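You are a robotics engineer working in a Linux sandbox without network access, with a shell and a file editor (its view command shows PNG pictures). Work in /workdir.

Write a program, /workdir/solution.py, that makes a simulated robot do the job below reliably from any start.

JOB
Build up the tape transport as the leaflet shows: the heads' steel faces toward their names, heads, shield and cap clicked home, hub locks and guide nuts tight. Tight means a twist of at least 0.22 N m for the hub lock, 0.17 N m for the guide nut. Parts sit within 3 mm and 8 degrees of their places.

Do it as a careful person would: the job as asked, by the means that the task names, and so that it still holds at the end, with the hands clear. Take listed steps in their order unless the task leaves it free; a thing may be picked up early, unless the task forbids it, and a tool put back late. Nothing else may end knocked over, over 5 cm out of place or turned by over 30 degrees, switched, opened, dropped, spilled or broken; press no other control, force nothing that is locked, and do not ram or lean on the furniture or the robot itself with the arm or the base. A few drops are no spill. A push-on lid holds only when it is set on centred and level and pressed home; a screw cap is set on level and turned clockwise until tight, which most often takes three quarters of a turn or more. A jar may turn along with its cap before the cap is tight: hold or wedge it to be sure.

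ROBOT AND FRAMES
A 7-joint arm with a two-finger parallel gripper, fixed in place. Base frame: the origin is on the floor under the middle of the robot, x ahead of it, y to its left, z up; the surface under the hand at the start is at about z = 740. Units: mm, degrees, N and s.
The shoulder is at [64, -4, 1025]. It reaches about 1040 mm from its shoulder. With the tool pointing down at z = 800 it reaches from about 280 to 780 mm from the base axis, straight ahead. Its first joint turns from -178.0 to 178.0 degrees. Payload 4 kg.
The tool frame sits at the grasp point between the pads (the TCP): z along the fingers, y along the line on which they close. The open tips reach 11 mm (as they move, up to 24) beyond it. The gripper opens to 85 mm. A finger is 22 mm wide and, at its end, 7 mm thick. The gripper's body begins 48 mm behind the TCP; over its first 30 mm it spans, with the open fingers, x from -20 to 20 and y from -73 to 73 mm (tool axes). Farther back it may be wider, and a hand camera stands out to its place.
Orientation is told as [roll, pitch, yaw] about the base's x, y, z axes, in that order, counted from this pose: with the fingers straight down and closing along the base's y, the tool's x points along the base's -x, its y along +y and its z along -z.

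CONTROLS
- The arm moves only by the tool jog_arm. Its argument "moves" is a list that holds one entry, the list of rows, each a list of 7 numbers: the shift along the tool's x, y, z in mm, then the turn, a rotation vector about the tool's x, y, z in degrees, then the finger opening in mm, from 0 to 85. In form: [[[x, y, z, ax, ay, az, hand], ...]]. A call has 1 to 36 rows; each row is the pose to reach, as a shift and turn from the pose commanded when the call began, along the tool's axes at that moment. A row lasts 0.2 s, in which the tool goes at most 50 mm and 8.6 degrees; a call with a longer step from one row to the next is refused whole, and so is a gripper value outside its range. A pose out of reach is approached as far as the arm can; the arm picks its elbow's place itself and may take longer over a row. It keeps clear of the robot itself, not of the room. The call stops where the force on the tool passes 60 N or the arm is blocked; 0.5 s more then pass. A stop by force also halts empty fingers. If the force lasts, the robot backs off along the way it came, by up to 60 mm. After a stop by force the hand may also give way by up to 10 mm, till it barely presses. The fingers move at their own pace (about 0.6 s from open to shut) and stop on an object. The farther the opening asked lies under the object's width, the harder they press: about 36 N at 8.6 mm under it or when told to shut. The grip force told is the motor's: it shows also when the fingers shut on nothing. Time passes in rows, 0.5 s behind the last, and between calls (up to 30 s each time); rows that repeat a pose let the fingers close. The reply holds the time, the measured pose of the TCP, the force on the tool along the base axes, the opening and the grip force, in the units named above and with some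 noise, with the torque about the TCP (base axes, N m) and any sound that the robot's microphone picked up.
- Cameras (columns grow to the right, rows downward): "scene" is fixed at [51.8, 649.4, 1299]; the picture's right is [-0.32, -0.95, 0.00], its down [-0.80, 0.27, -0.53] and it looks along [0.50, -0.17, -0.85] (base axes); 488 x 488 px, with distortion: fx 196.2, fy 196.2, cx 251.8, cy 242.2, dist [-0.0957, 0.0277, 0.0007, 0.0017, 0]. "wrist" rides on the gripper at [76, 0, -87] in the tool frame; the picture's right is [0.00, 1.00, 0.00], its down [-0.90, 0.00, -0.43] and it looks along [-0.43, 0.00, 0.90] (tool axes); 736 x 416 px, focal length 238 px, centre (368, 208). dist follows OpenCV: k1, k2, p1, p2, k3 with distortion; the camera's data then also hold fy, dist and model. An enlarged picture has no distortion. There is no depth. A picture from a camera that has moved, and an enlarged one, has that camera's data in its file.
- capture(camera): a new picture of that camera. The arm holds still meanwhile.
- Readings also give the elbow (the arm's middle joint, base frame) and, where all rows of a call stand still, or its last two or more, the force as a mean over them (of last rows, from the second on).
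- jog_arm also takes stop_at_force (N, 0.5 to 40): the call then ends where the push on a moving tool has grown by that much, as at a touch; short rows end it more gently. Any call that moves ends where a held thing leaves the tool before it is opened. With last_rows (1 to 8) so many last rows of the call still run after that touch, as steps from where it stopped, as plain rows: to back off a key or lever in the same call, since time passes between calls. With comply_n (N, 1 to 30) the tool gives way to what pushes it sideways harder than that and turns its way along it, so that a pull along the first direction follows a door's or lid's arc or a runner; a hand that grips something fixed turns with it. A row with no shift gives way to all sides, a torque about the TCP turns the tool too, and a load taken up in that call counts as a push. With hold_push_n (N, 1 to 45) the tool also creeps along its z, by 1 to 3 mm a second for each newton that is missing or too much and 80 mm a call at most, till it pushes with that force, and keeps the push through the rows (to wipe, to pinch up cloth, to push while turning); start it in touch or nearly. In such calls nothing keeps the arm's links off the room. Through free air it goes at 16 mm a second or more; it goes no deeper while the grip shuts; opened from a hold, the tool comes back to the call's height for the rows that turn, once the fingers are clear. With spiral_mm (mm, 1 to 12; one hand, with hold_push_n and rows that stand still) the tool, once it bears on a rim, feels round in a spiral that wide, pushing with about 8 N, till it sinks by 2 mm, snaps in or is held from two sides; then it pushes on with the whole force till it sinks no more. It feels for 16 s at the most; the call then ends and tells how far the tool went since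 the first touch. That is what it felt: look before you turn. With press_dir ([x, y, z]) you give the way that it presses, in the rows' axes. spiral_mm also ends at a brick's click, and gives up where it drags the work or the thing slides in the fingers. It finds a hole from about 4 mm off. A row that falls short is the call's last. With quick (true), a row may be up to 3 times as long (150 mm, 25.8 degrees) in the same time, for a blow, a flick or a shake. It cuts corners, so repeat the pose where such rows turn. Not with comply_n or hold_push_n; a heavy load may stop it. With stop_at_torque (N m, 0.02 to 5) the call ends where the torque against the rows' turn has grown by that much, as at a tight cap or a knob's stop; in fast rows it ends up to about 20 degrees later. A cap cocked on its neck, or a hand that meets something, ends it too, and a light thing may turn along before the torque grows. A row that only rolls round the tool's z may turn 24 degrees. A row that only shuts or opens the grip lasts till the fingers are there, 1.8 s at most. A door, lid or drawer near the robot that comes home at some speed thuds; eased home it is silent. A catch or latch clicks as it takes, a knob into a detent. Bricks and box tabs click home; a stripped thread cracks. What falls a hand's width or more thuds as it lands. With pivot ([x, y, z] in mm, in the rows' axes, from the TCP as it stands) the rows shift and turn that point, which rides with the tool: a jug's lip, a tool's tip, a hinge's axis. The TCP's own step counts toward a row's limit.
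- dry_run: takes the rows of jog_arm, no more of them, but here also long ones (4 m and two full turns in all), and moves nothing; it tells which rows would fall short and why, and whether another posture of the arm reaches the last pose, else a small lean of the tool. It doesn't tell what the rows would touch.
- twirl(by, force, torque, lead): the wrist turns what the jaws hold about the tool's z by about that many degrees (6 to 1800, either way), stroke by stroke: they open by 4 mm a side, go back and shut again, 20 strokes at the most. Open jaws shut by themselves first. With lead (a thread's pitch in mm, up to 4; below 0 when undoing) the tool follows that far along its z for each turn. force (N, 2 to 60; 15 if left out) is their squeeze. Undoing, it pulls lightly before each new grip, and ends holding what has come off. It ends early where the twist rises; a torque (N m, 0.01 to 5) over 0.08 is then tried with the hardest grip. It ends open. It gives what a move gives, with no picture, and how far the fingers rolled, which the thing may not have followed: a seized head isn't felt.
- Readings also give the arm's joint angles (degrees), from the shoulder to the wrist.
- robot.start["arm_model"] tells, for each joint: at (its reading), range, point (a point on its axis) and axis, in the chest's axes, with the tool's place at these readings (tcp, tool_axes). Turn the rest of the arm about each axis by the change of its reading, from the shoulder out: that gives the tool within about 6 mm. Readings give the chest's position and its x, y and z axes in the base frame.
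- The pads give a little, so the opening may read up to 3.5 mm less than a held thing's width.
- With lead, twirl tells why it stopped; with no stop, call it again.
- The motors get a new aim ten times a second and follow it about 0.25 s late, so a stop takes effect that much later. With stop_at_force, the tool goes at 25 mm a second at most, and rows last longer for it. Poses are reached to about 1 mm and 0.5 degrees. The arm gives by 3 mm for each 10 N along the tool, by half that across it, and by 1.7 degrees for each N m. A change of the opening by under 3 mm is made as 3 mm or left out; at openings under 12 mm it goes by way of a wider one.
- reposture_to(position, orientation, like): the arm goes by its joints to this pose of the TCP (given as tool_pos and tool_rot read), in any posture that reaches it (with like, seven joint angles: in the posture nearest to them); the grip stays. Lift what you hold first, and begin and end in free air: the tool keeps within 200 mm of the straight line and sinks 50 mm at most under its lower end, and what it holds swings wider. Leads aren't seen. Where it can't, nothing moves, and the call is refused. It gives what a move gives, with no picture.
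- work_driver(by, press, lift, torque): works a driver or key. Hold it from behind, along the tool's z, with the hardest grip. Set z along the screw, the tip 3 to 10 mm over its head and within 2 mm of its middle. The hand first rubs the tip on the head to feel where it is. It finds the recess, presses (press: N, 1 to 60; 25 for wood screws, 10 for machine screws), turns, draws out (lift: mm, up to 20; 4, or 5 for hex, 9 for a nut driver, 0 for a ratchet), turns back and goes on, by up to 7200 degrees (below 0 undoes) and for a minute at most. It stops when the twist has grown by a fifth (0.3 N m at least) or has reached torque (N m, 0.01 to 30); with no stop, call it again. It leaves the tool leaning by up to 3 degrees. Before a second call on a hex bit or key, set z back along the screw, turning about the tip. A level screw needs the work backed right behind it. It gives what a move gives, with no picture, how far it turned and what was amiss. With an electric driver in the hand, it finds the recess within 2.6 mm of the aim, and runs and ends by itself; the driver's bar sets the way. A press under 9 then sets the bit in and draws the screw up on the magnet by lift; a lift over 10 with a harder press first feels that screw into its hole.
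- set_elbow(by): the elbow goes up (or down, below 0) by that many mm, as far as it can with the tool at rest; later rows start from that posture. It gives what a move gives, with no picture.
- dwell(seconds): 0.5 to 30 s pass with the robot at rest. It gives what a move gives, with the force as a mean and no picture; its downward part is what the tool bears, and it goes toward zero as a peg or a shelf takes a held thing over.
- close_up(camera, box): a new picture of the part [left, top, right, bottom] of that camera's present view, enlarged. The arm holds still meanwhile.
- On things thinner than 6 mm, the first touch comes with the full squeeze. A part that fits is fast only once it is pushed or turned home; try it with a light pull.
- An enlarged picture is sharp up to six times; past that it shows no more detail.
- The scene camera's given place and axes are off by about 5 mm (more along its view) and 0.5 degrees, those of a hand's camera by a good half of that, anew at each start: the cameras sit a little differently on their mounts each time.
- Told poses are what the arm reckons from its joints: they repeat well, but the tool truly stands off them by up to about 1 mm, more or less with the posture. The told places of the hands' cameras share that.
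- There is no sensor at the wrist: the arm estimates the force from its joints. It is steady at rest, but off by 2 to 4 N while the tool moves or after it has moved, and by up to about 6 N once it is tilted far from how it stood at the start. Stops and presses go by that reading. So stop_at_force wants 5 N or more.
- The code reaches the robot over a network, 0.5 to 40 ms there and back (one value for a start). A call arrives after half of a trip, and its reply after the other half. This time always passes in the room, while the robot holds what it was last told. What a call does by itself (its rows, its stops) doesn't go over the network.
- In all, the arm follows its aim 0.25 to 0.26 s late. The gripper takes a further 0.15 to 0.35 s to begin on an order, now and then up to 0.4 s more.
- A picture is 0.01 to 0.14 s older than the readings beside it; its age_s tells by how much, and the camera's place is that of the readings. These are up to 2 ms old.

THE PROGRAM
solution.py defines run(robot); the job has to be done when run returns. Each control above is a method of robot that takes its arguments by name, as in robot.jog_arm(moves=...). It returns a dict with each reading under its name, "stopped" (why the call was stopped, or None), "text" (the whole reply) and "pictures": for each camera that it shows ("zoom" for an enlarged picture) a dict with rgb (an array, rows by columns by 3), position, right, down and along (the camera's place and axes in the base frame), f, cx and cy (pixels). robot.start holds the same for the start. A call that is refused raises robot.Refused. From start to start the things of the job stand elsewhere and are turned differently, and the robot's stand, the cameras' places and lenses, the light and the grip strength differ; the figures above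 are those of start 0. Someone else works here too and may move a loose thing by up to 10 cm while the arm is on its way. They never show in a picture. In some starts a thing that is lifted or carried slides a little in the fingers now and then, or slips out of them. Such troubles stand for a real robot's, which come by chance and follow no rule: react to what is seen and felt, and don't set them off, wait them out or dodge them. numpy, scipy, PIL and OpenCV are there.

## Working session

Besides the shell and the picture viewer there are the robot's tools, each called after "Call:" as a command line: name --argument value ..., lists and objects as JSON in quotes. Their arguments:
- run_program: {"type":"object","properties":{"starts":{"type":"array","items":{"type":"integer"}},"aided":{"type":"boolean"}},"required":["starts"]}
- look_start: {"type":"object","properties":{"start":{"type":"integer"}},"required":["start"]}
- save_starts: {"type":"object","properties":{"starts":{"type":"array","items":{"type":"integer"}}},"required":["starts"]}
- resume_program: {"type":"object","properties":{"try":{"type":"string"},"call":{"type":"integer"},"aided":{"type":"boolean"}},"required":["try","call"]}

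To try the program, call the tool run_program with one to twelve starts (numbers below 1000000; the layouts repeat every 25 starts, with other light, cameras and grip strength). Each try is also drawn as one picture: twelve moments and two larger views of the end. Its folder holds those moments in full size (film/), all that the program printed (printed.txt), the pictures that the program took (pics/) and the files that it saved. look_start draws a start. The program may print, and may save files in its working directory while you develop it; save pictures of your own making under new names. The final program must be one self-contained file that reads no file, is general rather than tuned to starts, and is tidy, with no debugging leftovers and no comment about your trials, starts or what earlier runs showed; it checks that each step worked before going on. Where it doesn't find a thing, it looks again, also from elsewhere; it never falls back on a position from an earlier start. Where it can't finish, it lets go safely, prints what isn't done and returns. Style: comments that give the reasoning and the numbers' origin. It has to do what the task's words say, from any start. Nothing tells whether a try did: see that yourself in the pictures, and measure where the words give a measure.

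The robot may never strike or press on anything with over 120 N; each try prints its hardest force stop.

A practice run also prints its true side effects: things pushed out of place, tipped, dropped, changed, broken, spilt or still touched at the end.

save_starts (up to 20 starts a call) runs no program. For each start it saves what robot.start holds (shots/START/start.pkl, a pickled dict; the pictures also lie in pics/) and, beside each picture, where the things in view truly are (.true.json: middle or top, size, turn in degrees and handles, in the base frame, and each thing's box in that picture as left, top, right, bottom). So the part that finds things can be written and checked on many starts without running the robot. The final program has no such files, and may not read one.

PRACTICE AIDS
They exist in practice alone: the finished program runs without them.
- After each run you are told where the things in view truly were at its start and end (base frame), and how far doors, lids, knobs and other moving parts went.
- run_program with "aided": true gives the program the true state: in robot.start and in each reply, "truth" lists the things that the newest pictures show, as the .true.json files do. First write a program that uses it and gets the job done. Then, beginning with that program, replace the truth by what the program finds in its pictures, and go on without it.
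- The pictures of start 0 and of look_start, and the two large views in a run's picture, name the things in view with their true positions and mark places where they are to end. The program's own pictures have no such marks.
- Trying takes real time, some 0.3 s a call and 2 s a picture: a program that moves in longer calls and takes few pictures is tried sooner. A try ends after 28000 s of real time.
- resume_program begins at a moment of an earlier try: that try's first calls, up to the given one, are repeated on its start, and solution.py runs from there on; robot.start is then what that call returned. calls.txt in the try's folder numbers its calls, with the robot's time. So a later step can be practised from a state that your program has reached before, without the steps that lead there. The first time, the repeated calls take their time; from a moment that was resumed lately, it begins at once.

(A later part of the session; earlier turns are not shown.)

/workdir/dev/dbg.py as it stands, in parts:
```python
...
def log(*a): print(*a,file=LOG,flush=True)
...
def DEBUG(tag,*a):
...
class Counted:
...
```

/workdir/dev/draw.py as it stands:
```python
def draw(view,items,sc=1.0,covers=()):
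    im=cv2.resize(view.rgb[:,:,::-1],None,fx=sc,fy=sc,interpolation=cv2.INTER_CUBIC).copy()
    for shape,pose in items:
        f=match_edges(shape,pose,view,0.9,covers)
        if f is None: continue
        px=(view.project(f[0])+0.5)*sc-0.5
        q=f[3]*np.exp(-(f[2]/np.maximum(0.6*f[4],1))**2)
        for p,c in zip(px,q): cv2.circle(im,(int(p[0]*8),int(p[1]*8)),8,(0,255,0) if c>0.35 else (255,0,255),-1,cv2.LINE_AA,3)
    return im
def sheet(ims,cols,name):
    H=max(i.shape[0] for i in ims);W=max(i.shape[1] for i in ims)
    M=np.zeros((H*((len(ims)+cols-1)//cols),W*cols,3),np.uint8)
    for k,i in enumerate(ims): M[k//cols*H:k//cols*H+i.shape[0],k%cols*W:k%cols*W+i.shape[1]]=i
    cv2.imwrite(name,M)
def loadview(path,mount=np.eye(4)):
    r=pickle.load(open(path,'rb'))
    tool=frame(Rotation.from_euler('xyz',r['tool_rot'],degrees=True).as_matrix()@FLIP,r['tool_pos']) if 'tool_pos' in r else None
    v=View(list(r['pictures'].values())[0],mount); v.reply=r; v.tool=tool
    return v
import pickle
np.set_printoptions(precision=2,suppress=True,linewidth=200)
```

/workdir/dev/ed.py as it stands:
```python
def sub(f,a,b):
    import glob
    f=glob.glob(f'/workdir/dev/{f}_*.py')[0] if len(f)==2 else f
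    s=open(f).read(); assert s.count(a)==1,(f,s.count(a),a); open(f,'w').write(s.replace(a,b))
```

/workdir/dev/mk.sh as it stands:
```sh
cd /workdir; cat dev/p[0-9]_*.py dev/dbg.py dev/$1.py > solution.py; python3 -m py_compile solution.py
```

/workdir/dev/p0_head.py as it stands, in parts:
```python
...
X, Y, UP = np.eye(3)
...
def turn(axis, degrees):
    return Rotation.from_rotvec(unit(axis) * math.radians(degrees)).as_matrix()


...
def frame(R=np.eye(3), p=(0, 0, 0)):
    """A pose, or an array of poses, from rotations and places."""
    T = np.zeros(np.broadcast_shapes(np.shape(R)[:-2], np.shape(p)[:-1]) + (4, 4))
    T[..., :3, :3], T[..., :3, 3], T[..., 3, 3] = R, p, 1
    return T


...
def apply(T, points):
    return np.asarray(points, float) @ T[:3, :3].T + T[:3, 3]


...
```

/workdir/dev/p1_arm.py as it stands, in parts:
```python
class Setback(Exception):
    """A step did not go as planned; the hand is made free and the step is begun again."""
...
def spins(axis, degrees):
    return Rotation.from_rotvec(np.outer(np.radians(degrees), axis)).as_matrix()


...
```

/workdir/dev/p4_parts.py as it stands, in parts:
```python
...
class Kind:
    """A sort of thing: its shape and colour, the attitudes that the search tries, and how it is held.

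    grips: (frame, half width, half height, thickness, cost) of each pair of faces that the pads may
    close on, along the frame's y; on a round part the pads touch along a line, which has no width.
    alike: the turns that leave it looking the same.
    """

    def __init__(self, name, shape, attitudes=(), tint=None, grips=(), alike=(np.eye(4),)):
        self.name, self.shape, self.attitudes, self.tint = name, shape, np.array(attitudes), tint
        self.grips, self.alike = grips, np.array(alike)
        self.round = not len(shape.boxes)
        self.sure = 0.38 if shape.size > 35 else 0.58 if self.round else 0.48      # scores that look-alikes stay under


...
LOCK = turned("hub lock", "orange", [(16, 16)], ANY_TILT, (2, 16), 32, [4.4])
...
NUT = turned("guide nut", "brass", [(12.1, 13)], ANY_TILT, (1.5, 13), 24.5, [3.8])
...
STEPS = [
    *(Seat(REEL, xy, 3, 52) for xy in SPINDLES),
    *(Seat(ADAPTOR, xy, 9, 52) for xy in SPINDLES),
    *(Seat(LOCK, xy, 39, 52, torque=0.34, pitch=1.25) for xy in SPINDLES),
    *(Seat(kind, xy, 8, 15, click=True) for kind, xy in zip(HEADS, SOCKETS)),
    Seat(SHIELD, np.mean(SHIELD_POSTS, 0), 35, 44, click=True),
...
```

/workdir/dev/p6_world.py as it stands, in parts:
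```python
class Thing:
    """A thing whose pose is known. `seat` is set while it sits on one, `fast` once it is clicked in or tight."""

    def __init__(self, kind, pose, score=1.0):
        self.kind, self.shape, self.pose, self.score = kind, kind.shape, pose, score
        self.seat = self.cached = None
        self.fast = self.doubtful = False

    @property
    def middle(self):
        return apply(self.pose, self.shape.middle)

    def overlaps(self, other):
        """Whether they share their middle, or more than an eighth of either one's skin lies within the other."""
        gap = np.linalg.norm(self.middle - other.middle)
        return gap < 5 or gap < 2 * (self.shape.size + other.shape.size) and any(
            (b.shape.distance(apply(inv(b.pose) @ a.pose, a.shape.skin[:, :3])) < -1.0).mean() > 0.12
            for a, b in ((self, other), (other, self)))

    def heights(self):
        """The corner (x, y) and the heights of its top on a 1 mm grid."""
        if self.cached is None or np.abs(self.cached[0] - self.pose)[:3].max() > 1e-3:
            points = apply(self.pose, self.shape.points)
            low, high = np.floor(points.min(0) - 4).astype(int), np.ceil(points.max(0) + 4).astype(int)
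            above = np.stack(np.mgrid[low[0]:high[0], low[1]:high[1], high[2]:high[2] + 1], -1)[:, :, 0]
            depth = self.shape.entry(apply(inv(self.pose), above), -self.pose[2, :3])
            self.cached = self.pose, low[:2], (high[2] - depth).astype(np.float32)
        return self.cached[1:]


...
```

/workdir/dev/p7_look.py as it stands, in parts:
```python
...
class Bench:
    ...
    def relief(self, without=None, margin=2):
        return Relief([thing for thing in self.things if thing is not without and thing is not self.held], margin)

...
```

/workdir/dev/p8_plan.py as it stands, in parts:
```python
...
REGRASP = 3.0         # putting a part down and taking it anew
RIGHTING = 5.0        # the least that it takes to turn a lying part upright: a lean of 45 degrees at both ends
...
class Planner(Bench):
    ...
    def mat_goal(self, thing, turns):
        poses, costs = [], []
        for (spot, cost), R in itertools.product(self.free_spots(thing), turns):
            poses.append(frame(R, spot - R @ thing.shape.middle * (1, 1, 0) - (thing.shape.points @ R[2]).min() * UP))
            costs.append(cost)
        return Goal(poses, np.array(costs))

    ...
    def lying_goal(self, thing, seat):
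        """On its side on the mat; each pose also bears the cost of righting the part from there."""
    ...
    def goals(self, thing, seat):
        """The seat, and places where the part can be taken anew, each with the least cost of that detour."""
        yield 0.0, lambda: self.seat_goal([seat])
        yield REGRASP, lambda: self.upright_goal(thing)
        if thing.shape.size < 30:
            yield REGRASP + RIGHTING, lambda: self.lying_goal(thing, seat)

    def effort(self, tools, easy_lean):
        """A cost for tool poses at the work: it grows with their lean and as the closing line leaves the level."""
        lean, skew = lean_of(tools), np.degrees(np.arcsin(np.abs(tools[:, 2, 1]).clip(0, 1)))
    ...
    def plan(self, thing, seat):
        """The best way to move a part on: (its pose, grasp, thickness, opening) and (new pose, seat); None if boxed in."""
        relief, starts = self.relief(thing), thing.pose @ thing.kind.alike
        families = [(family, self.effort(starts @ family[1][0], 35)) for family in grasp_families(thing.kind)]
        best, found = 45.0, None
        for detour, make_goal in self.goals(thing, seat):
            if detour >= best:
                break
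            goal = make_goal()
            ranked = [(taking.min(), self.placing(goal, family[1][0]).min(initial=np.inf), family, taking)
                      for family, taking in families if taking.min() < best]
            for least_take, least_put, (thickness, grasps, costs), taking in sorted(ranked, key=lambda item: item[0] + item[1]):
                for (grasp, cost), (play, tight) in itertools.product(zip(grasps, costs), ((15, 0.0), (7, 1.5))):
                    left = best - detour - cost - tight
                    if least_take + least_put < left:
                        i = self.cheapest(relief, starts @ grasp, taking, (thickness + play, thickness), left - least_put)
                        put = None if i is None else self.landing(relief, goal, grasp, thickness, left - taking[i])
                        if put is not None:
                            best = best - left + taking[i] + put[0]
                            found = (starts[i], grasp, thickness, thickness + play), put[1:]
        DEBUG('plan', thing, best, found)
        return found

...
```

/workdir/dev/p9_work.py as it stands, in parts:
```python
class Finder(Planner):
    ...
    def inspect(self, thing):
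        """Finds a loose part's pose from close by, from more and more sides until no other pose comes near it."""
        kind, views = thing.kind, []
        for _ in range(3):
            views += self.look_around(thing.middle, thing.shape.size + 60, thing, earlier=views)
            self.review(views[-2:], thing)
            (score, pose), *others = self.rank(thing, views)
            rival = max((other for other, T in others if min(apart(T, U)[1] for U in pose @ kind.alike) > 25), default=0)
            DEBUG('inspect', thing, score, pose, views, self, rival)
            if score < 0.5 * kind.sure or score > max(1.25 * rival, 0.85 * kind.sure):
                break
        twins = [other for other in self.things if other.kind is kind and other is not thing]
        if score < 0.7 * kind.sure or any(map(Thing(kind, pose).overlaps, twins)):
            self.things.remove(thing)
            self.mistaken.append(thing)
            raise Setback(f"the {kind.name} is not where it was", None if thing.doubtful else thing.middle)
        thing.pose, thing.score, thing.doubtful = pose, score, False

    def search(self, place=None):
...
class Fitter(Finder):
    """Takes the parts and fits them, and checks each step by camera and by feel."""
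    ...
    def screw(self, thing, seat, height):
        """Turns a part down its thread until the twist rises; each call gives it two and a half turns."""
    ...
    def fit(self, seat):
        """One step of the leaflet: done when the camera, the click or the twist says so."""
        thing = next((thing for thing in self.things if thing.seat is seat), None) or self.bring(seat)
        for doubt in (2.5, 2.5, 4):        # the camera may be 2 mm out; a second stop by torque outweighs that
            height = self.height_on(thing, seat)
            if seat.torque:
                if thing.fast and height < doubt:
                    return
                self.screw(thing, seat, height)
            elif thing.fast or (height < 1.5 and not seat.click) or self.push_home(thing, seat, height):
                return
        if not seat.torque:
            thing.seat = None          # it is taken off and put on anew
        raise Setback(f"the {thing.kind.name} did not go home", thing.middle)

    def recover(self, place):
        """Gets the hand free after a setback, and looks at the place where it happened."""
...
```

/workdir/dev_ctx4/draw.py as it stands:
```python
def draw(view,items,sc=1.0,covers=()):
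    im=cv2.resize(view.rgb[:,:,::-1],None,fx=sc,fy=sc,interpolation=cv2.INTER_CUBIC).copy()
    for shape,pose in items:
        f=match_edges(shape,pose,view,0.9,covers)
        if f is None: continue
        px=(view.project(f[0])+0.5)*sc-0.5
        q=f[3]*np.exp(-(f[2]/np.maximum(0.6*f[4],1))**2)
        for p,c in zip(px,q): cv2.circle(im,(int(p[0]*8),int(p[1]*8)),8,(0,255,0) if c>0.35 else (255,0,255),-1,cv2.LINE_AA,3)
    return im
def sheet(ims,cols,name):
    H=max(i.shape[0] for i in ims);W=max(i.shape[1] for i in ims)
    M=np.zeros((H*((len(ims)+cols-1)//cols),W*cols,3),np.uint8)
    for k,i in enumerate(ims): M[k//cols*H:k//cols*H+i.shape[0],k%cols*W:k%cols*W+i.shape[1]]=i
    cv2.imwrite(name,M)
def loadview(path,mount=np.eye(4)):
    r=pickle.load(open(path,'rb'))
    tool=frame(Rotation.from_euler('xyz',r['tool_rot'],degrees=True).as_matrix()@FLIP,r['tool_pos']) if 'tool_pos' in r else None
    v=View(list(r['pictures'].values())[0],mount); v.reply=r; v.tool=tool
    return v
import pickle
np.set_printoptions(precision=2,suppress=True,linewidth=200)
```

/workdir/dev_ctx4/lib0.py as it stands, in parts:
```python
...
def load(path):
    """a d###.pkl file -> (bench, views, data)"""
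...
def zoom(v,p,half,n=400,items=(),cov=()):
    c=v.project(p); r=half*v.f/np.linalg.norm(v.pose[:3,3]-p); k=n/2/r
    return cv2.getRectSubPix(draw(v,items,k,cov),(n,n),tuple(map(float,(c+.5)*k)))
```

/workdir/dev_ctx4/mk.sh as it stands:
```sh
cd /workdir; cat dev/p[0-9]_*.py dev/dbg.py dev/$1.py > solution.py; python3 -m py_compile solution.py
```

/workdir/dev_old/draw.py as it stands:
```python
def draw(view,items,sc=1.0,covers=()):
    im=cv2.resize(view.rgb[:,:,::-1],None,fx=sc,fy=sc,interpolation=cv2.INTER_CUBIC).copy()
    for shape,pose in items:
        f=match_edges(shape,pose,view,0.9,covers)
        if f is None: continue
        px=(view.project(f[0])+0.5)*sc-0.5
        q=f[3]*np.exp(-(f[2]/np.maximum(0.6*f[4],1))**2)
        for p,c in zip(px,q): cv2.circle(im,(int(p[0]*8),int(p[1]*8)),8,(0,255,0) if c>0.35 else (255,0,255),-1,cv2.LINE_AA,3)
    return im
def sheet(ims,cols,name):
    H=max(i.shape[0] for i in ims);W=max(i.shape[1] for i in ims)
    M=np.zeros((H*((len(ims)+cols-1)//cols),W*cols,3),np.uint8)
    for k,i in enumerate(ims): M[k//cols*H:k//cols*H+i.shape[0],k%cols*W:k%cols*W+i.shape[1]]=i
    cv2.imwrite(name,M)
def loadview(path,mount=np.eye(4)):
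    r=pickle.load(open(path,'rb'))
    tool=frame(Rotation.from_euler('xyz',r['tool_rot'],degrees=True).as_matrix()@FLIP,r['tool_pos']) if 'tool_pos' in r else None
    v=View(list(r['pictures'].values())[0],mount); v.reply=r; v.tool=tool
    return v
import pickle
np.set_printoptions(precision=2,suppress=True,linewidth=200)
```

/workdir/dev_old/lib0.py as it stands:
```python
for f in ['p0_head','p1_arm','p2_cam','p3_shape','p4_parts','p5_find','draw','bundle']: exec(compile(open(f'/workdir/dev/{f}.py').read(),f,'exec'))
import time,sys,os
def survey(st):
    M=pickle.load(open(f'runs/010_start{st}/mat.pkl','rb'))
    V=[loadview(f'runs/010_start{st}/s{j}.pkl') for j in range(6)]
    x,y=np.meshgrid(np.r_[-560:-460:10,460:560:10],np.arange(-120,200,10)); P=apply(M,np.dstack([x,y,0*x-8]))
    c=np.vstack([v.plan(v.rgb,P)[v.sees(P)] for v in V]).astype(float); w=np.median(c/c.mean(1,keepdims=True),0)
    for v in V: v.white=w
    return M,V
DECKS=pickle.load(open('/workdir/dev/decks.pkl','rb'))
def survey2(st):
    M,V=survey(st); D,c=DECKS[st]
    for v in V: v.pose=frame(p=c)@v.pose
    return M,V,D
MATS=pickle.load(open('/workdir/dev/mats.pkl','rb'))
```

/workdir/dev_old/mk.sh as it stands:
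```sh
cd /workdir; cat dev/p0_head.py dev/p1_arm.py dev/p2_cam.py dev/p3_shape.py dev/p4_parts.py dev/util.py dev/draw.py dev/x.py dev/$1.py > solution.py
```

```bash
cd /workdir && for r in 04[0-9] 05[0-9]; do for d in $(ls -d runs/${r}_start* 2>/dev/null); do python3 dev/s.py $(basename $d) 2>/dev/null | awk -v d=$d '/^[0-9_]*start/{n++} n<=1' | grep -E "hubloc|guinut" | grep -E " p-?[0-2]\.[0-9]S? v" | sed "s|^|$d |" | cut -c1-200; done; done | sort -u; echo; grep -A14 "d041_inspect" runs/056_start69/log.txt | cut -c1-220
```

```text
runs/042_start5 031 hubloc i0.65 L15/14 h.76 p2.9 p2.9 v.81(-0.0,0.8,3.1) ok
runs/043_start9 099 guinut i0.68 L8/8 h.78 p5.5 p2.4 v.77(-0.1,-0.4,7.0) ok
runs/045_start31 022 hubloc i0.78 h.73(-1.8,-1.6) p11.2 p11.2 h.77 p11.3 p9.9 p1.4S v.82(-0.1,-0.3,3.5) s910 s180T v.83 ok
runs/045_start38 026 hubloc i0.80 h.81 p10.8 p2.6 v.78(-0.3,-0.5,3.5) s900 s183T v.81 ok
runs/051_start25 035 hubloc i0.73 h.80 p0.2 v.83 ok
runs/051_start28 045 hubloc i0.81 L7/8 h.79(-0.2,1.7) p11.3 p2.9 v.84(0.2,-0.6,3.5) ok
runs/051_start30 031 hubloc i0.81 MV13 L0/1 h.83(-1.4,0.6) p11.3 p2.4 v.81(0.8,0.3,3.4) ok
runs/051_start43 038 hubloc i0.71 h.75(0.2,2.0) p0.4 v.78 ok
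runs/053_start61 023 hubloc i0.75 h.71(-0.4,1.7) p10.8 p-0.3 v.77 ok
runs/054_start64 028 hubloc i0.65/0.35 up0.91 L17/7 h.82 loc0.62(2.0,-0.3) p1.8 p1.8 v.82(0.1,-0.5,3.1) ok
runs/054_start91 033 hubloc i0.77 h.80(0.1,1.9) p-0.3 v.79 ok
runs/056_start67 033 hubloc i0.80 L15/15 h.83 p2.9 p2.9 v.83(0.2,-0.6,3.2) ok
runs/056_start69 041 hubloc i0.72 MV5 up0.79 L30/7 h.75 p0.3 v.75 ok
runs/056_start80 023 hubloc i0.69 L1/1 h.82 p11.5 p2.6 v.77(0.6,0.0,3.6) ok

hub lock inspect 2 0.72 rival 0.33 (was 0.30) [630.15 273.39 758.  ] moved [-2.48  4.03 -1.59] up [-0.39  0.47  0.79] d041_inspect t=513 call=233 F=[-0.1 -0.1  1.2] w=85.1 
  plan c=1.4 lean 30/7 t=32 open=47 to deck hold [ -1.17   0.    26.72   0.   172.5    0.  ]
  last 0.74/0.72 [ 0.45 -0.06 -0.01] d042_last
  down [ 0.67 -0.51 -0.05 -0.11 -0.08 -0.24] t=527 call=237 F=[0.2 3.5 2.6] w=47.1 
  grip 32 t=528 call=238 F=[0.  3.3 2.7] w=30.4  26.3
  hold 0.75 [0.37 0.05 0.01] [ 0.  -0.6  0. ] d043_hold t=534 call=241 F=[0.4 1.  0.9] w=30.4 
  locate 0.51 [-0.21  0.17 -0.02  0.   -0.01  0.03] d044_locate
  close [ 0.49 -0.82 -0.04] [-0.22 -0.03  0.01]
  put left 0.3 [ 0.31 -0.31  0.26] t=542 call=247 F=[0.3 0.3 4.3] w=30.4  
  verify 0.75 [ 0.04 -0.29  0.2   0.33  0.57  0.  ] [0.75 0.75 0.75 0.46 0.31 0.31] d045_verify
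  DONE t=550 call=253 F=[1.4 0.2 1.3] w=84.7  0.2 18:26:33 {}
  review record head 0.57 0.46 [-0.34 -0.28  0.98]
erase head inspect 2 0.60 rival 0.50 (was 0.38) [140.95 480.06 757.93] moved [-0.91  0.11  0.03] up [ 1. -0.  0.] d046_inspect t=562 call=259 F=[1.2 1.  1. ] w=84.7 
  review record head 0.6 0.46 [-0.07 -0.42  0.61]
erase head inspect 4 0.55 rival 0.35 (was 0.38) [140.95 480.06 757.94] moved [-0.91  0.12  0.08] up [ 1.   -0.    0.01] d047_inspect t=580 call=267 F=[-0.4  0.1  0.2] w=84.7 
```

```bash
cd /workdir && python3 dev/v.py 056_start69:41 056_start69:43 056_start69:45 056_start67:122 056_start70:115; cat dev/v.py
```

```text
import cv2,glob,numpy as np,sys
def g(r,n):
    im=cv2.imread(glob.glob(f'/workdir/runs/{r}/d{n:03d}_*.jpg')[0]); return im[:,-1472:] if im.shape[1]>=1472 else np.hstack([im,im*0])
ims=[]
for a in sys.argv[1:]:
    r,ns=a.split(':'); ims+=[cv2.resize(g(r,int(n)),None,fx=0.5,fy=0.5,interpolation=cv2.INTER_AREA) for n in ns.split(',')]
if len(ims)%2: ims.append(ims[0]*0)
cv2.imwrite('/tmp/a.png',np.vstack([np.hstack(ims[i:i+2]) for i in range(0,len(ims),2)]))
```

```bash
cd /workdir && cat > /tmp/t14.py <<'E'
exec(open('/workdir/dev/lib0.py').read())
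ims=[]
for r,n in (('056_start69',36),('056_start69',41),('056_start69',45),('056_start69',35),('054_start91',33),('053_start61',23),('051_start43',38),('051_start25',35)):
    f=glob.glob(f'/workdir/runs/{r}/d{n:03d}_*.pkl')[0]
    b,V,D=load(f); p=apply(D['pose'],LOCK.shape.middle) if 'pose' in D else None
    row=[]
    for v in V[:2]:
        im=zoom(v,p,26,300); cv2.putText(im,os.path.basename(f)[:12]+r[-4:],(2,14),0,0.5,(0,255,255),1); row.append(im)
    if len(row)<2: row.append(row[0]*0)
    ims.append(np.hstack(row))
cv2.imwrite('/tmp/a.png',np.vstack([np.hstack(ims[i:i+2]) for i in range(0,len(ims),2)]))
E
python3 /tmp/t14.py
```

```text
(no output)
```

View /tmp/a.png

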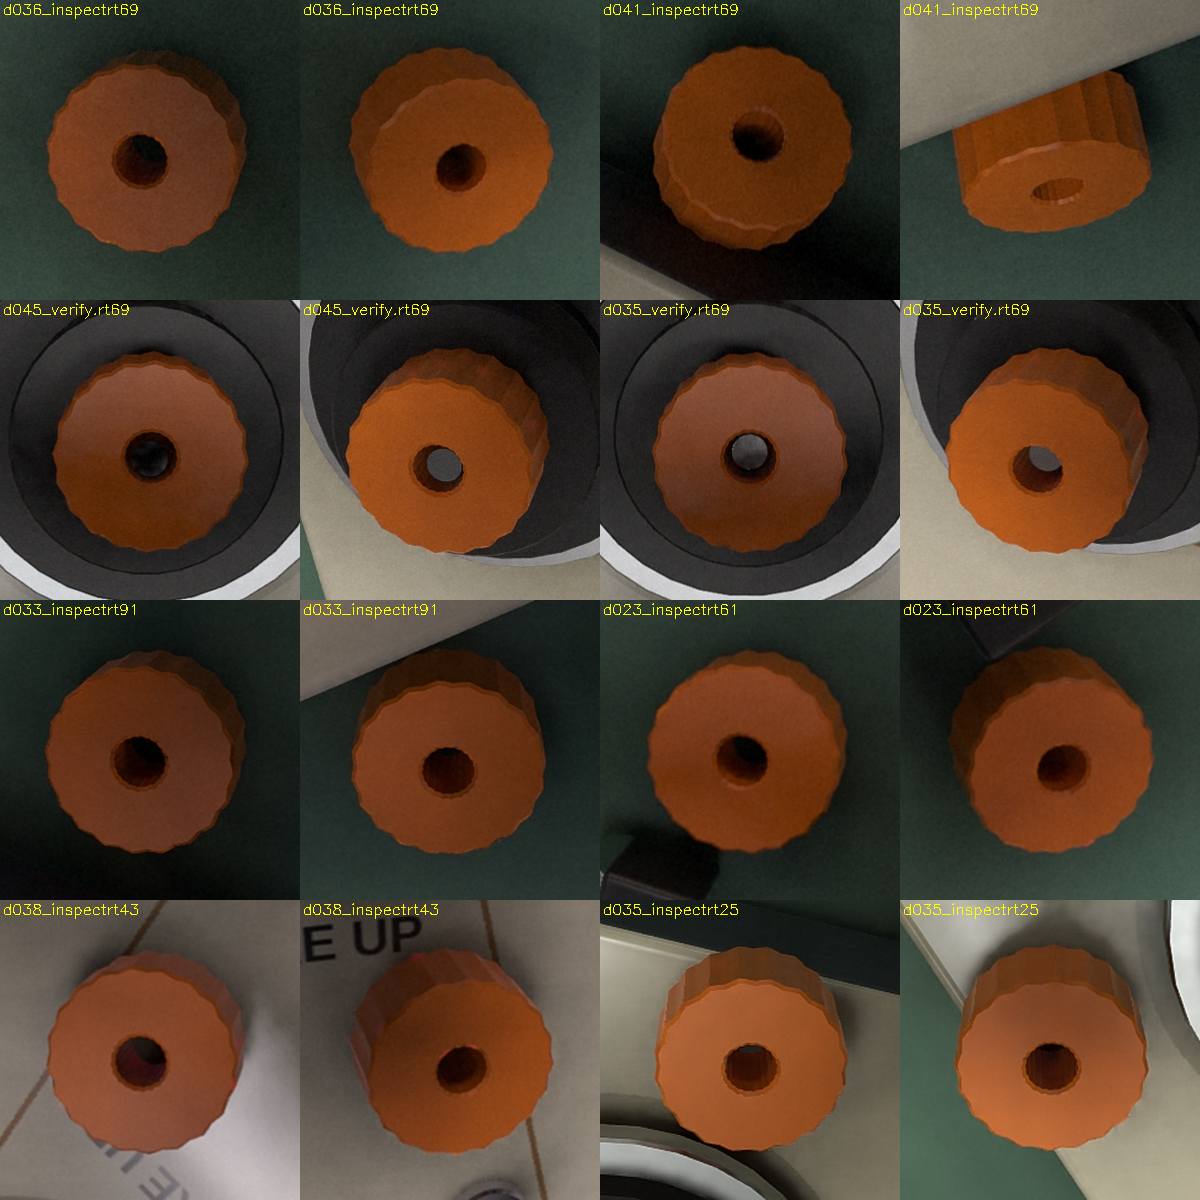

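```bash
cd /workdir && cat > dev/e16.py <<'E'
real_run=run
STEPS[:]=[STEPS[i] for i in (0,2,4,10,12,14,16)]
for k in (LOCK,NUT): k.alike=k.alike[:24]
real_inspect=Fitter.inspect
def inspect(self,thing):
    old=thing.pose; real_inspect(self,thing)
    if thing.kind in (LOCK,NUT):
        want=old[:3,2] if getattr(thing,'flipped',0) else -UP
        thing.flipped=1
        if thing.pose[:3,2]@want<0: thing.pose=thing.pose@frame(turn(X,180),2*thing.shape.middle[2]*UP)
        log('  FLIPTEST z',thing.pose[:3,2])
Fitter.inspect=inspect
def persist(self,step,*a):
    try: step(*a); DEBUG('done',self)
    except Setback as e: DEBUG('setback',e,self); self.recover(None)
    return True
Fitter.persist=persist
def run(robot):
    pickle.dump(robot.start,open('start.pkl','wb')); real_run(Counted(robot))
E
sh dev/mk.sh e16
```

```text
(no output)
```

Call:
run_program --starts '[0,1]'

```text
start 0: the program ran to its end; ended at 1128 s after 268 calls; force stops 0; side effects: none; picture: runs/057_start0/film.png
truly, at the start (base frame, mm): transport deck middle [389.0, 375.0, 794.0], turned -45.0 degrees; reel table middle [276.0, 622.0, 758.0], turned -45.0 degrees; hub adaptor middle [186.0, 725.0, 763.0], turned 64.0 degrees; guide flange middle [214.0, 521.0, 752.0], turned -33.0 degrees; guide flange middle [178.0, 595.0, 752.0], turned -45.0 degrees; guide sleeve middle [143.0, 517.0, 756.0], turned 53.0 degrees; reel table middle [636.0, 262.0, 758.0], turned -45.0 degrees; hub adaptor middle [719.0, 179.0, 763.0], turned -45.0 degrees; guide flange middle [744.0, 322.0, 744.0], turned 88.0 degrees; guide flange middle [576.0, 130.0, 752.0], turned 172.0 degrees; guide sleeve middle [771.0, 274.0, 748.0], turned -89.0 degrees; pinch roller middle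 [636.0, 97.0, 756.0], turned -109.0 degrees; hub lock middle [141.0, 637.0, 756.0], turned -75.0 degrees; guide nut middle [18.0, 602.0, 754.0], turned -110.0 degrees; hub lock middle [713.0, 78.0, 756.0], turned -19.0 degrees; guide nut middle [787.0, 143.0, 752.0], turned -101.0 degrees
truly, at the end (base frame, mm): transport deck middle [389.0, 375.0, 794.0], turned -45.0 degrees; reel table middle [365.0, 493.0, 801.0], turned -61.0 degrees; hub adaptor middle [365.0, 493.0, 812.0], turned 48.0 degrees; guide flange middle [249.0, 445.0, 796.0], turned -78.0 degrees; guide flange middle [249.0, 445.0, 820.0], turned -60.0 degrees; guide sleeve middle [249.0, 445.0, 808.0], turned 38.0 degrees; reel table middle [636.0, 262.0, 758.0], turned -45.0 degrees; hub adaptor middle [719.0, 179.0, 763.0], turned -45.0 degrees; guide flange middle [744.0, 322.0, 744.0], turned 88.0 degrees; guide flange middle [576.0, 130.0, 752.0], turned 172.0 degrees; guide sleeve middle [771.0, 274.0, 748.0], turned -89.0 degrees; pinch roller middle [636.0, 97.0, 756.0], turned -109.0 degrees; hub lock middle [364.0, 492.0, 835.0], turned 157.0 degrees; guide nut middle [54.0, 607.0, 754.0], turned -118.0 degrees; hub lock middle [713.0, 78.0, 756.0], turned -19.0 degrees; black erase head middle [51.0, 678.0, 752.0], turned 118.0 degrees
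All parts are fitted.

start 1: the program ran to its end; ended at 771 s after 289 calls; force stops 0; side effects: none; picture: runs/057_start1/film.png
truly, at the start (base frame, mm): transport deck middle [490.0, 40.0, 794.0], turned -90.0 degrees; reel table middle [585.0, 295.0, 758.0], turned -90.0 degrees; hub adaptor middle [555.0, 491.0, 761.0], turned -99.0 degrees; guide flange middle [497.0, 275.0, 752.0], turned -90.0 degrees; guide flange middle [459.0, 370.0, 752.0], turned 44.0 degrees; guide sleeve middle [439.0, 310.0, 756.0], turned -90.0 degrees; reel table middle [585.0, -215.0, 758.0], turned -90.0 degrees; hub adaptor middle [585.0, -332.0, 763.0], turned -90.0 degrees; guide flange middle [450.0, -182.0, 752.0], turned 138.0 degrees; guide flange middle [423.0, -451.0, 744.0], turned -46.0 degrees; guide sleeve middle [573.0, -421.0, 750.0], turned -175.0 degrees; pinch roller middle [439.0, -240.0, 756.0], turned -20.0 degrees; hub lock middle [346.0, 479.0, 756.0], turned 153.0 degrees; guide nut middle [458.0, 479.0, 754.0], turned -93.0 degrees; hub lock middle [506.0, -246.0, 756.0], turned 88.0 degrees; guide nut middle [657.0, -329.0, 750.0], turned -76.0 degrees
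truly, at the end (base frame, mm): transport deck middle [490.0, 40.0, 794.0], turned -90.0 degrees; reel table middle [585.0, 293.0, 758.0], turned -90.0 degrees; hub adaptor middle [556.0, 139.0, 803.0], turned -115.0 degrees; guide flange middle [441.0, 188.0, 796.0], turned -90.0 degrees; guide flange middle [441.0, 188.0, 820.0], turned 29.0 degrees; reel table middle [585.0, -215.0, 758.0], turned -90.0 degrees; guide flange middle [450.0, -182.0, 752.0], turned 138.0 degrees; guide flange middle [423.0, -451.0, 744.0], turned -46.0 degrees; pinch roller middle [439.0, -240.0, 756.0], turned -20.0 degrees; hub lock middle [556.0, 140.0, 826.0], turned 116.0 degrees; guide nut middle [440.0, 188.0, 830.0], turned -164.0 degrees; hub lock middle [481.0, -321.0, 763.0], turned 140.0 degrees; black erase head middle [522.0, 401.0, 758.0], turned -119.0 degrees; red record head middle [411.0, 255.0, 758.0], turned -9.0 degrees; green play head middle [618.0, 419.0, 758.0], turned 121.0 degrees; head shield middle [370.0, -255.0, 754.0], turned -90.0 degrees
All parts are fitted.
```

```bash
cd /workdir; for s in 0 1; do echo == $s; grep -v "review\|  close\|  down\|  locate\|  last\|  grip" runs/057_start$s/log.txt | cut -c1-230 | grep -n "lock\|nut\|FLIP\|plan\|screw\|SETBACK\|verify\|put" | cut -c1-210 | tail -48; done
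```

```text
== 0
6:  plan c=0.5 lean 0/0 t=32 open=47 to deck hold [  0.    0.   31.3   0.  180.    0. ]
8:  put left -0.1 [-0.28  0.07 -0.09] t=130 call=49 F=[0.1 1.3 1.7] w=31.9  
9:  verify 0.73 [-0.21 -0.39 -0.33  0.23  0.04  0.  ] [0.73 0.73 0.55 0.38 0.27 0.23 0.18 0.15 0.16 0.14 0.12 0.1  0.09 0.09 0.07 0.07 0.07 0.07] d006_verify
12:  plan c=0.6 lean 8/7 t=50 open=65 to deck hold [ -2.61   0.    32.12   0.   172.5    0.  ]
14:  put left 26.5 [ 0.03 -0.28 26.5 ] t=171 call=70 F=[ 0.1  1.1 -1.9] w=49.2 stopped in row 19: the force on the tool changed by as much as was asked; t 
15:  put left -0.5 [-0.27 -0.58 -0.5 ] t=176 call=71 F=[-0.1  1.   1.6] w=49.2  
16:  verify 0.81 [ 0.15 -0.62 -0.3   0.29 -0.26 -0.  ] [0.81 0.79 0.77 0.38 0.33 0.27 0.24 0.24 0.24 0.23 0.18 0.16 0.13 0.13 0.12 0.11] d011_verify
18:hub lock inspect 2 0.82 rival 0.00 (was 0.78) [141.3  636.98 748.19] moved [ 0.74  0.47 -0.02] up [ 0. -0.  1.] d012_inspect t=195 call=81 F=[-0.7  1.5  0. ] w=85.2 
19:  FLIPTEST z [ 0. -0. -1.]
20:  plan c=16.8 lean 52/38 t=32 open=47 to mat hold [  0.14   0.    13.57   0.   -52.5    0.  ]
22:  put left -0.3 [ 0.01 -0.08 -0.3 ] t=223 call=95 F=[-0.2 -1.   0.5] w=31.7  
24:hub lock inspect 2 0.69 rival 0.69 (was 0.82) [271.8 597.9 764.2] moved [ 1.    1.91 -0.05] up [ 0.82 -0.57 -0.01] d015_inspect t=236 call=103 F=[ 0.6  0.3 -0.6] w=84.7 
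25:hub lock inspect 4 0.69 rival 0.69 (was 0.82) [258.03 605.7  764.18] moved [ 1.12  1.77 -0.06] up [-1.  0. -0.] d016_inspect t=249 call=109 F=[ 1.7  0.5 -1.6] w=84.7 
27:hub lock inspect 6 0.67 rival 0.67 (was 0.82) [271.88 597.83 764.16] moved [ 1.07  1.83 -0.05] up [ 0.82 -0.57 -0.  ] d017_inspect t=265 call=115 F=[ 0.1  1.  -1.2] w=84.7 
28:  FLIPTEST z [ 0.87 -0.49  0.  ]
29:  plan c=6.8 lean 38/53 t=32 open=47 to deck hold [  10.64    0.     25.78   -0.   -127.5    -0.  ]
32:  put left 0.3 [ 0.11 -0.14  0.33] t=300 call=129 F=[1.  1.6 2.7] w=31.9  
33:  verify 0.80 [-1.29 -0.73 -0.76 -0.36 -0.08  0.  ] [0.8  0.8  0.65 0.41 0.4  0.32] d021_verify
34:  screw [-0.71 -0.24 25.63] t=384 call=140 F=[ 1.   1.4 -0.8] w=47.3  fingers rolled: 910.0 | strokes: 6
35:  screw [-0.79 -1.16 27.23] t=445 call=141 F=[0.2 0.3 0.8] w=46.3  fingers rolled: 720.0 | strokes: 5
36:  screw [-0.15 -1.37 27.23] t=505 call=142 F=[-0.4  0.1 -1. ] w=45.6  fingers rolled: 720.0 | strokes: 5
44:  verify 0.82 [-0.24 -1.16 -0.53  0.22  0.15 -0.  ] [0.82 0.81 0.76 0.61 0.26 0.27] d023_verify
45:  screw [ 0.06 -0.09 24.67] t=608 call=161 F=[-0.5  1.3 -1.7] w=47.3  fingers rolled: 910.0 | strokes: 6
46:  screw [-0.72 -0.73 25.86] t=668 call=162 F=[-0.4  0.5 -0.1] w=46.3  fingers rolled: 720.0 | strokes: 5
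47:  screw [ 0.7  -1.01 26.97] t=729 call=163 F=[-0.5  0.6  0.1] w=45.6  fingers rolled: 720.0 | strokes: 5
55:  verify 0.84 [ 0.22 -0.56 -0.29 -0.06  0.46 -0.  ] [0.84 0.8  0.73 0.63 0.27 0.28] d025_verify
56:  screw [-0.44 -0.02 25.83] t=832 call=181 F=[-0.5  0.8 -0.5] w=47.3  fingers rolled: 910.0 | strokes: 6
57:  screw [-0.08 -0.23 26.83] t=893 call=182 F=[-0.4  0.4 -0.5] w=47.3  fingers rolled: 720.0 | strokes: 5
58:  screw [-0.58 -1.01 28.33] t=953 call=183 F=[-0.3  0.5 -0.5] w=46.3  fingers rolled: 720.0 | strokes: 5
59:SETBACK the hub lock did not go home t=954 call=184 F=[ 0.   1.1 -0.3] w=43.7  [364.7 491.  890.5] 
68:  plan c=0.9 lean 0/0 t=32 open=47 to deck hold [  0.    0.   24.8   0.  180.    0. ]
70:  put left -0.5 [ 0.03  0.   -0.52] t=1011 call=210 F=[-0.8  0.4  3. ] w=31.2  
71:  verify 0.80 [-0.12  0.16 -0.45 -0.14  1.32 -0.  ] [0.8  0.8  0.37 0.38 0.38 0.21 0.12 0.08 0.06 0.06 0.05 0.06 0.07 0.04 0.03 0.04] d031_verify
74:  plan c=0.4 lean 0/0 t=21 open=36 to deck hold [  0.     0.    26.08   0.   180.     0.  ]
76:  put left -0.5 [-0.17 -0.11 -0.48] t=1052 call=231 F=[-1.2 -1.9  3.7] w=20.9  
77:  verify 0.78 [ 0.37 -0.06  0.02 -1.31 -1.12  0.  ] [0.77 0.77 0.78 0.39 0.32 0.35 0.35 0.3  0.21 0.16 0.12 0.12 0.11] d036_verify
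80:  plan c=0.9 lean 0/0 t=32 open=47 to deck hold [  0.    0.   24.8   0.  180.    0. ]
82:  put left -0.8 [ 0.18  0.17 -0.8 ] t=1092 call=252 F=[-2.4 -1.2  3.3] w=31.9  
83:  verify 0.84 [ 0.17 -0.13 -0.37 -2.68 -1.05 -0.  ] [0.84 0.84 0.46 0.44 0.44 0.29 0.23 0.18] d041_verify
85:guide nut inspect 2 0.71 rival 0.00 (was 0.74) [ 19.08 602.59 748.23] moved [-0.09  0.95  0.02] up [ 0. -0.  1.] d042_inspect t=1109 call=262 F=[-0.6  0.4 -0.3] w=84.7 
86:  FLIPTEST z [ 0. -0. -1.]
87:  nudge guide nut c=8.4 tips [-25.19  -6.75  -1.49] stroke [41.53 11.13  0.  ]
89:SETBACK the guide nut had to be pushed free t=1124 call=266 F=[-3.4  0.7  3.6] w=0.0  [ 35.4 607.1 779. ] 
== 1
6:  plan c=0.5 lean 0/0 t=32 open=47 to deck hold [  0.    0.   31.3   0.  180.    0. ]
7:SETBACK the reel table slipped out t=114 call=44 F=[-0.9 -2.  -0.5] w=23.2 stopped in row 5: the held thing left the tool; the commanded pose is now t [585.  294.  804.8] 
10:  plan c=0.8 lean 5/15 t=50 open=65 to deck hold [ -5.18   0.    31.61   0.   165.     0.  ]
12:  put left -1.8 [-0.14  0.04 -1.77] t=159 call=68 F=[-2.  -2.   0.5] w=49.6  
13:  verify 0.40 [ 0.32 -0.59 -2.2  -0.17 -0.73 -0.  ] [0.4  0.32 0.27 0.27 0.28 0.26 0.2  0.18 0.15 0.11 0.09 0.08 0.09 0.07 0.07 0.08] d009_verify
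14:SETBACK the hub adaptor is not on its seat t=168 call=74 F=[-1.2 -0.3 -1.4] w=85.2  [582.4 143.1 891.8] 
15:hub lock inspect 2 0.74 rival 0.00 (was 0.55) [ 505.73 -246.26  748.2 ] moved [ 0.94 -0.03 -0.  ] up [-0. -0.  1.] d010_inspect t=180 call=79 F=[-0.7 -1.4 -0.1] w=85.2 
16:  FLIPTEST z [-0. -0. -1.]
17:  plan c=15.9 lean 60/30 t=32 open=47 to mat hold [  0.79   0.    14.55   0.   -60.     0.  ]
19:  put left 0.2 [ 0.69 -0.06  0.2 ] t=205 call=92 F=[-1.1  1.3  4.2] w=31.6  
20:hub lock inspect 2 0.79 rival 0.00 (was 0.79) [346.21 478.31 748.19] moved [-0.97 -0.26 -0.01] up [ 0. -0.  1.] d013_inspect t=219 call=98 F=[-0.8  1.2 -0.2] w=84.9 
21:  FLIPTEST z [ 0. -0. -1.]
22:  plan c=16.9 lean 60/30 t=32 open=47 to mat hold [  0.79   0.    14.55   0.   -60.     0.  ]
24:  put left 0.6 [-0.13  0.42  0.63] t=246 call=111 F=[-1.1  0.5  3.2] w=30.7  
25:hub lock inspect 2 0.65 rival 0.65 (was 0.79) [436.51 430.99 764.19] moved [ 3.89  0.57 -0.05] up [-0.66  0.75 -0.  ] d016_inspect t=259 call=119 F=[-0.6  1.2  0.3] w=85.2 
26:hub lock inspect 4 0.63 rival 0.63 (was 0.79) [436.55 431.06 764.18] moved [ 3.89  0.6  -0.08] up [-1.   -0.   -0.01] d017_inspect t=276 call=125 F=[-1.5  0.4  0.8] w=85.2 
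28:hub lock inspect 6 0.62 rival 0.61 (was 0.79) [436.47 431.14 764.19] moved [ 3.79  0.67 -0.07] up [-1.   -0.   -0.01] d018_inspect t=295 call=133 F=[-0.4 -0.3  1.2] w=85.2 
29:  FLIPTEST z [ 0.62 -0.78 -0.01]
30:  plan c=6.2 lean 53/37 t=32 open=47 to deck hold [   8.98    0.     27.44   -0.   -142.5    -0.  ]
32:  put left -0.1 [ 1.04 -0.56 -0.07] t=320 call=144 F=[ 0.7 -2.6  3.6] w=31.9  
33:  verify 0.38 [-1.01  0.42 -2.01 -0.28  4.38  0.01] [0.38 0.3  0.33 0.33 0.23 0.22] d022_verify
34:SETBACK the hub lock is not on its seat t=331 call=150 F=[ 0.2 -0.2 -0.9] w=85.2  [532.5 138.4 916.3] 
36:  plan c=0.9 lean 0/0 t=32 open=47 to deck hold [  0.    0.   24.8   0.  180.    0. ]
38:  put left 0.6 [ 0.1  -0.13  0.6 ] t=364 call=167 F=[-1.9 -1.3  5.5] w=31.9  
39:  verify 0.75 [ 0.02  0.54  0.61  0.62  0.75 -0.  ] [0.75 0.75 0.57 0.34 0.35 0.29 0.16 0.08 0.08 0.08 0.07 0.09 0.09 0.04 0.05 0.05] d027_verify
42:  plan c=0.4 lean 0/0 t=21 open=36 to deck hold [  0.     0.    26.08   0.   180.     0.  ]
44:  put left 0.6 [-0.48  0.01  0.55] t=405 call=188 F=[-2.1 -1.2  1.3] w=20.8 stopped in row 32: the force on the tool changed by as much as was asked; t 
45:  verify 0.82 [-0.3   0.21  0.2   0.1  -0.37  0.  ] [0.81 0.82 0.8  0.27 0.33 0.33 0.3  0.23 0.09 0.05 0.05 0.04 0.04] d032_verify
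48:  plan c=0.9 lean 0/0 t=32 open=47 to deck hold [  0.    0.   24.8   0.  180.    0. ]
50:  put left -0.1 [-0.21  0.01 -0.1 ] t=443 call=210 F=[-3.8 -0.1  4.3] w=31.9  
51:  verify 0.76 [ 0.29  0.04 -0.02 -1.57 -1.29 -0.  ] [0.76 0.75 0.4  0.34 0.34 0.13 0.1  0.08] d037_verify
53:guide nut inspect 2 0.70 rival 0.00 (was 0.72) [458.28 478.39 748.21] moved [0.01 0.01 0.  ] up [-0. -0.  1.] d038_inspect t=461 call=220 F=[-1.1 -0.9  0.5] w=85.2 
54:  FLIPTEST z [-0. -0. -1.]
55:  plan c=16.5 lean 60/30 t=24.5 open=39.5 to mat hold [ -0.72   0.    18.52   0.   -60.     0.  ]
58:  put left 0.8 [-0.06  0.6   0.83] t=485 call=232 F=[-0.2 -2.7  5. ] w=23.9  
59:guide nut inspect 2 0.60 rival 0.60 (was 0.70) [442.87 415.93 760.27] moved [-2.63 -1.59 -0.04] up [-0.66  0.75 -0.  ] d041_inspect t=497 call=240 F=[-1.7 -0.4  0.5] w=85.2 
60:guide nut inspect 4 0.54 rival 0.53 (was 0.70) [451.08 405.77 760.27] moved [-2.56 -1.61 -0.04] up [ 0.66 -0.75 -0.  ] d042_inspect t=510 call=246 F=[-0.2  1.   0.3] w=85.2 
63:guide nut inspect 6 0.55 rival 0.55 (was 0.70) [450.82 405.71 760.28] moved [-2.74 -1.6  -0.05] up [ 0.66 -0.75 -0.  ] d043_inspect t=530 call=254 F=[ 0.  -0.5 -0.6] w=85.2 
64:  FLIPTEST z [-0.61  0.79 -0.  ]
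65:  plan c=6.8 lean 60/30 t=24.5 open=39.5 to deck hold [   3.62    0.     29.67   -0.   -150.     -0.  ]
68:  put left 6.3 [-0.39  0.44  6.34] t=559 call=267 F=[-1.5 -1.5  0.8] w=24.8 stopped in row 13: the force on the tool changed by as much as was asked; t 
69:  put left 6.2 [-0.39  0.44  6.24] t=560 call=268 F=[-1.1 -1.6  0.5] w=24.8 stopped in row 7: the force on the tool changed by as much as was asked; th 
71:  verify 0.76 [-0.97 -0.31  6.55  0.3   1.07 -0.  ] [0.36 0.74 0.76 0.75 0.69] d047_verify
72:  screw [-0.65 -1.49 30.54] t=646 call=281 F=[-0.6 -0.6  1.2] w=36.0  fingers rolled: 940.0 | strokes: 6
73:  screw [-0.76  0.21 27.74] t=718 call=282 F=[-0.1 -0.5 -0.9] w=36.0  fingers rolled: 900.0 | strokes: 6
74:  screw [ 0.25 -0.58 28.34] t=760 call=283 F=[ 0.1 -0.4  1.3] w=36.0 the twist at the wrist rose to the torque asked for fingers rolled: 343.0 | strokes: 4
75:  verify 0.81 [-0.07  0.09  0.16  0.96  1.63 -0.  ] [0.81 0.8  0.77 0.32 0.33] d049_verify
```

```bash
cd /workdir && python3 - <<'E'
exec(open('dev/ed.py').read())
sub('p6','''    """A thing whose pose is known. `seat` is set while it sits on one, `fast` once it is clicked in or tight."""
''','''    """A thing whose pose is known.

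    `seat` is set while it sits on one, `fast` once it is clicked in or tight, and `sided` once it
    is known which of two like faces has to be on top.
    """
''')
sub('p6','''        self.fast = self.doubtful = False
''','''        self.fast = self.doubtful = self.sided = False
''')
sub('p6','''    def overlaps(self, other):''','''    def like_poses(self):
        return self.pose @ self.kind.alike[(self.kind.alike[:, 2, 2] > 0) | (not self.sided)]

    def overlaps(self, other):''')
sub('p8','''        relief, starts = self.relief(thing), thing.pose @ thing.kind.alike
''','''        relief, starts = self.relief(thing), thing.like_poses()
''')
sub('p8','''            yield REGRASP + RIGHTING, lambda: self.lying_goal(thing, seat)
''','''            yield REGRASP + RIGHTING, lambda: self.lying_goal(thing, seat)
        if thing.like_poses()[:, 2, 2].max() < -0.9:       # upside down: first to where the hand has room to lean
            yield 2 * REGRASP + 3 * RIGHTING, lambda: self.mat_goal(thing, spins(UP, range(0, 360, 30)) @ thing.pose[:3, :3])
''')
sub('p9','''        thing.pose, thing.score, thing.doubtful = pose, score, False
''','''        if thing.sided and pose[:3, 2] @ thing.pose[:3, 2] < 0:
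            pose = pose @ kind.alike[-1]
        thing.pose, thing.score, thing.doubtful = pose, score, False
''')
sub('p9','''                self.screw(thing, seat, height)
''','''                self.screw(thing, seat, height)
                if not thing.fast and height < 1.7:        # it turns freely right down on its seat: the thread has not caught
                    thing.pose, thing.sided, thing.seat = thing.pose @ thing.kind.alike[-1], True, None
                    raise Setback(f"the {thing.kind.name} has to be turned over")
''')
sub('p4','''    alike: the turns that leave it looking the same.
''','''    alike: the turns that leave it looking the same; those that turn it over come last.
''')
E
cat > dev/e16.py <<'E'
real_run=run
STEPS[:]=[STEPS[i] for i in (0,1,2,3,4,5)]
real_inspect=Fitter.inspect; ONCE=[0]
def inspect(self,thing):
    real_inspect(self,thing)
    want=int(self.robot.start['tool_pos'][0]*10)%2
    if thing.kind is LOCK and not hasattr(thing,'seen'):
        thing.seen=1
        if ONCE[0]==want: thing.pose=thing.pose@LOCK.alike[-1]; thing.sided=True; thing.test=1; log('  FLIPTEST')
        ONCE[0]+=1
Fitter.inspect=inspect
real_let_go=Fitter.let_go
def let_go(self,seat):
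    t=self.held; real_let_go(self,seat)
    if seat and getattr(t,'test',0): t.test=0; t.sided=False
Fitter.let_go=let_go
def run(robot):
    pickle.dump(robot.start,open('start.pkl','wb')); real_run(Counted(robot))
E
sh dev/mk.sh e16; grep -n "TESTDROP" runs/056_start67/log.txt | tail -1; python3 dev/v.py 056_start67:122 056_start70:115 
```

```text
256:  TESTDROP record head 2 21 [356.   161.1  855.52] heard: thud
```

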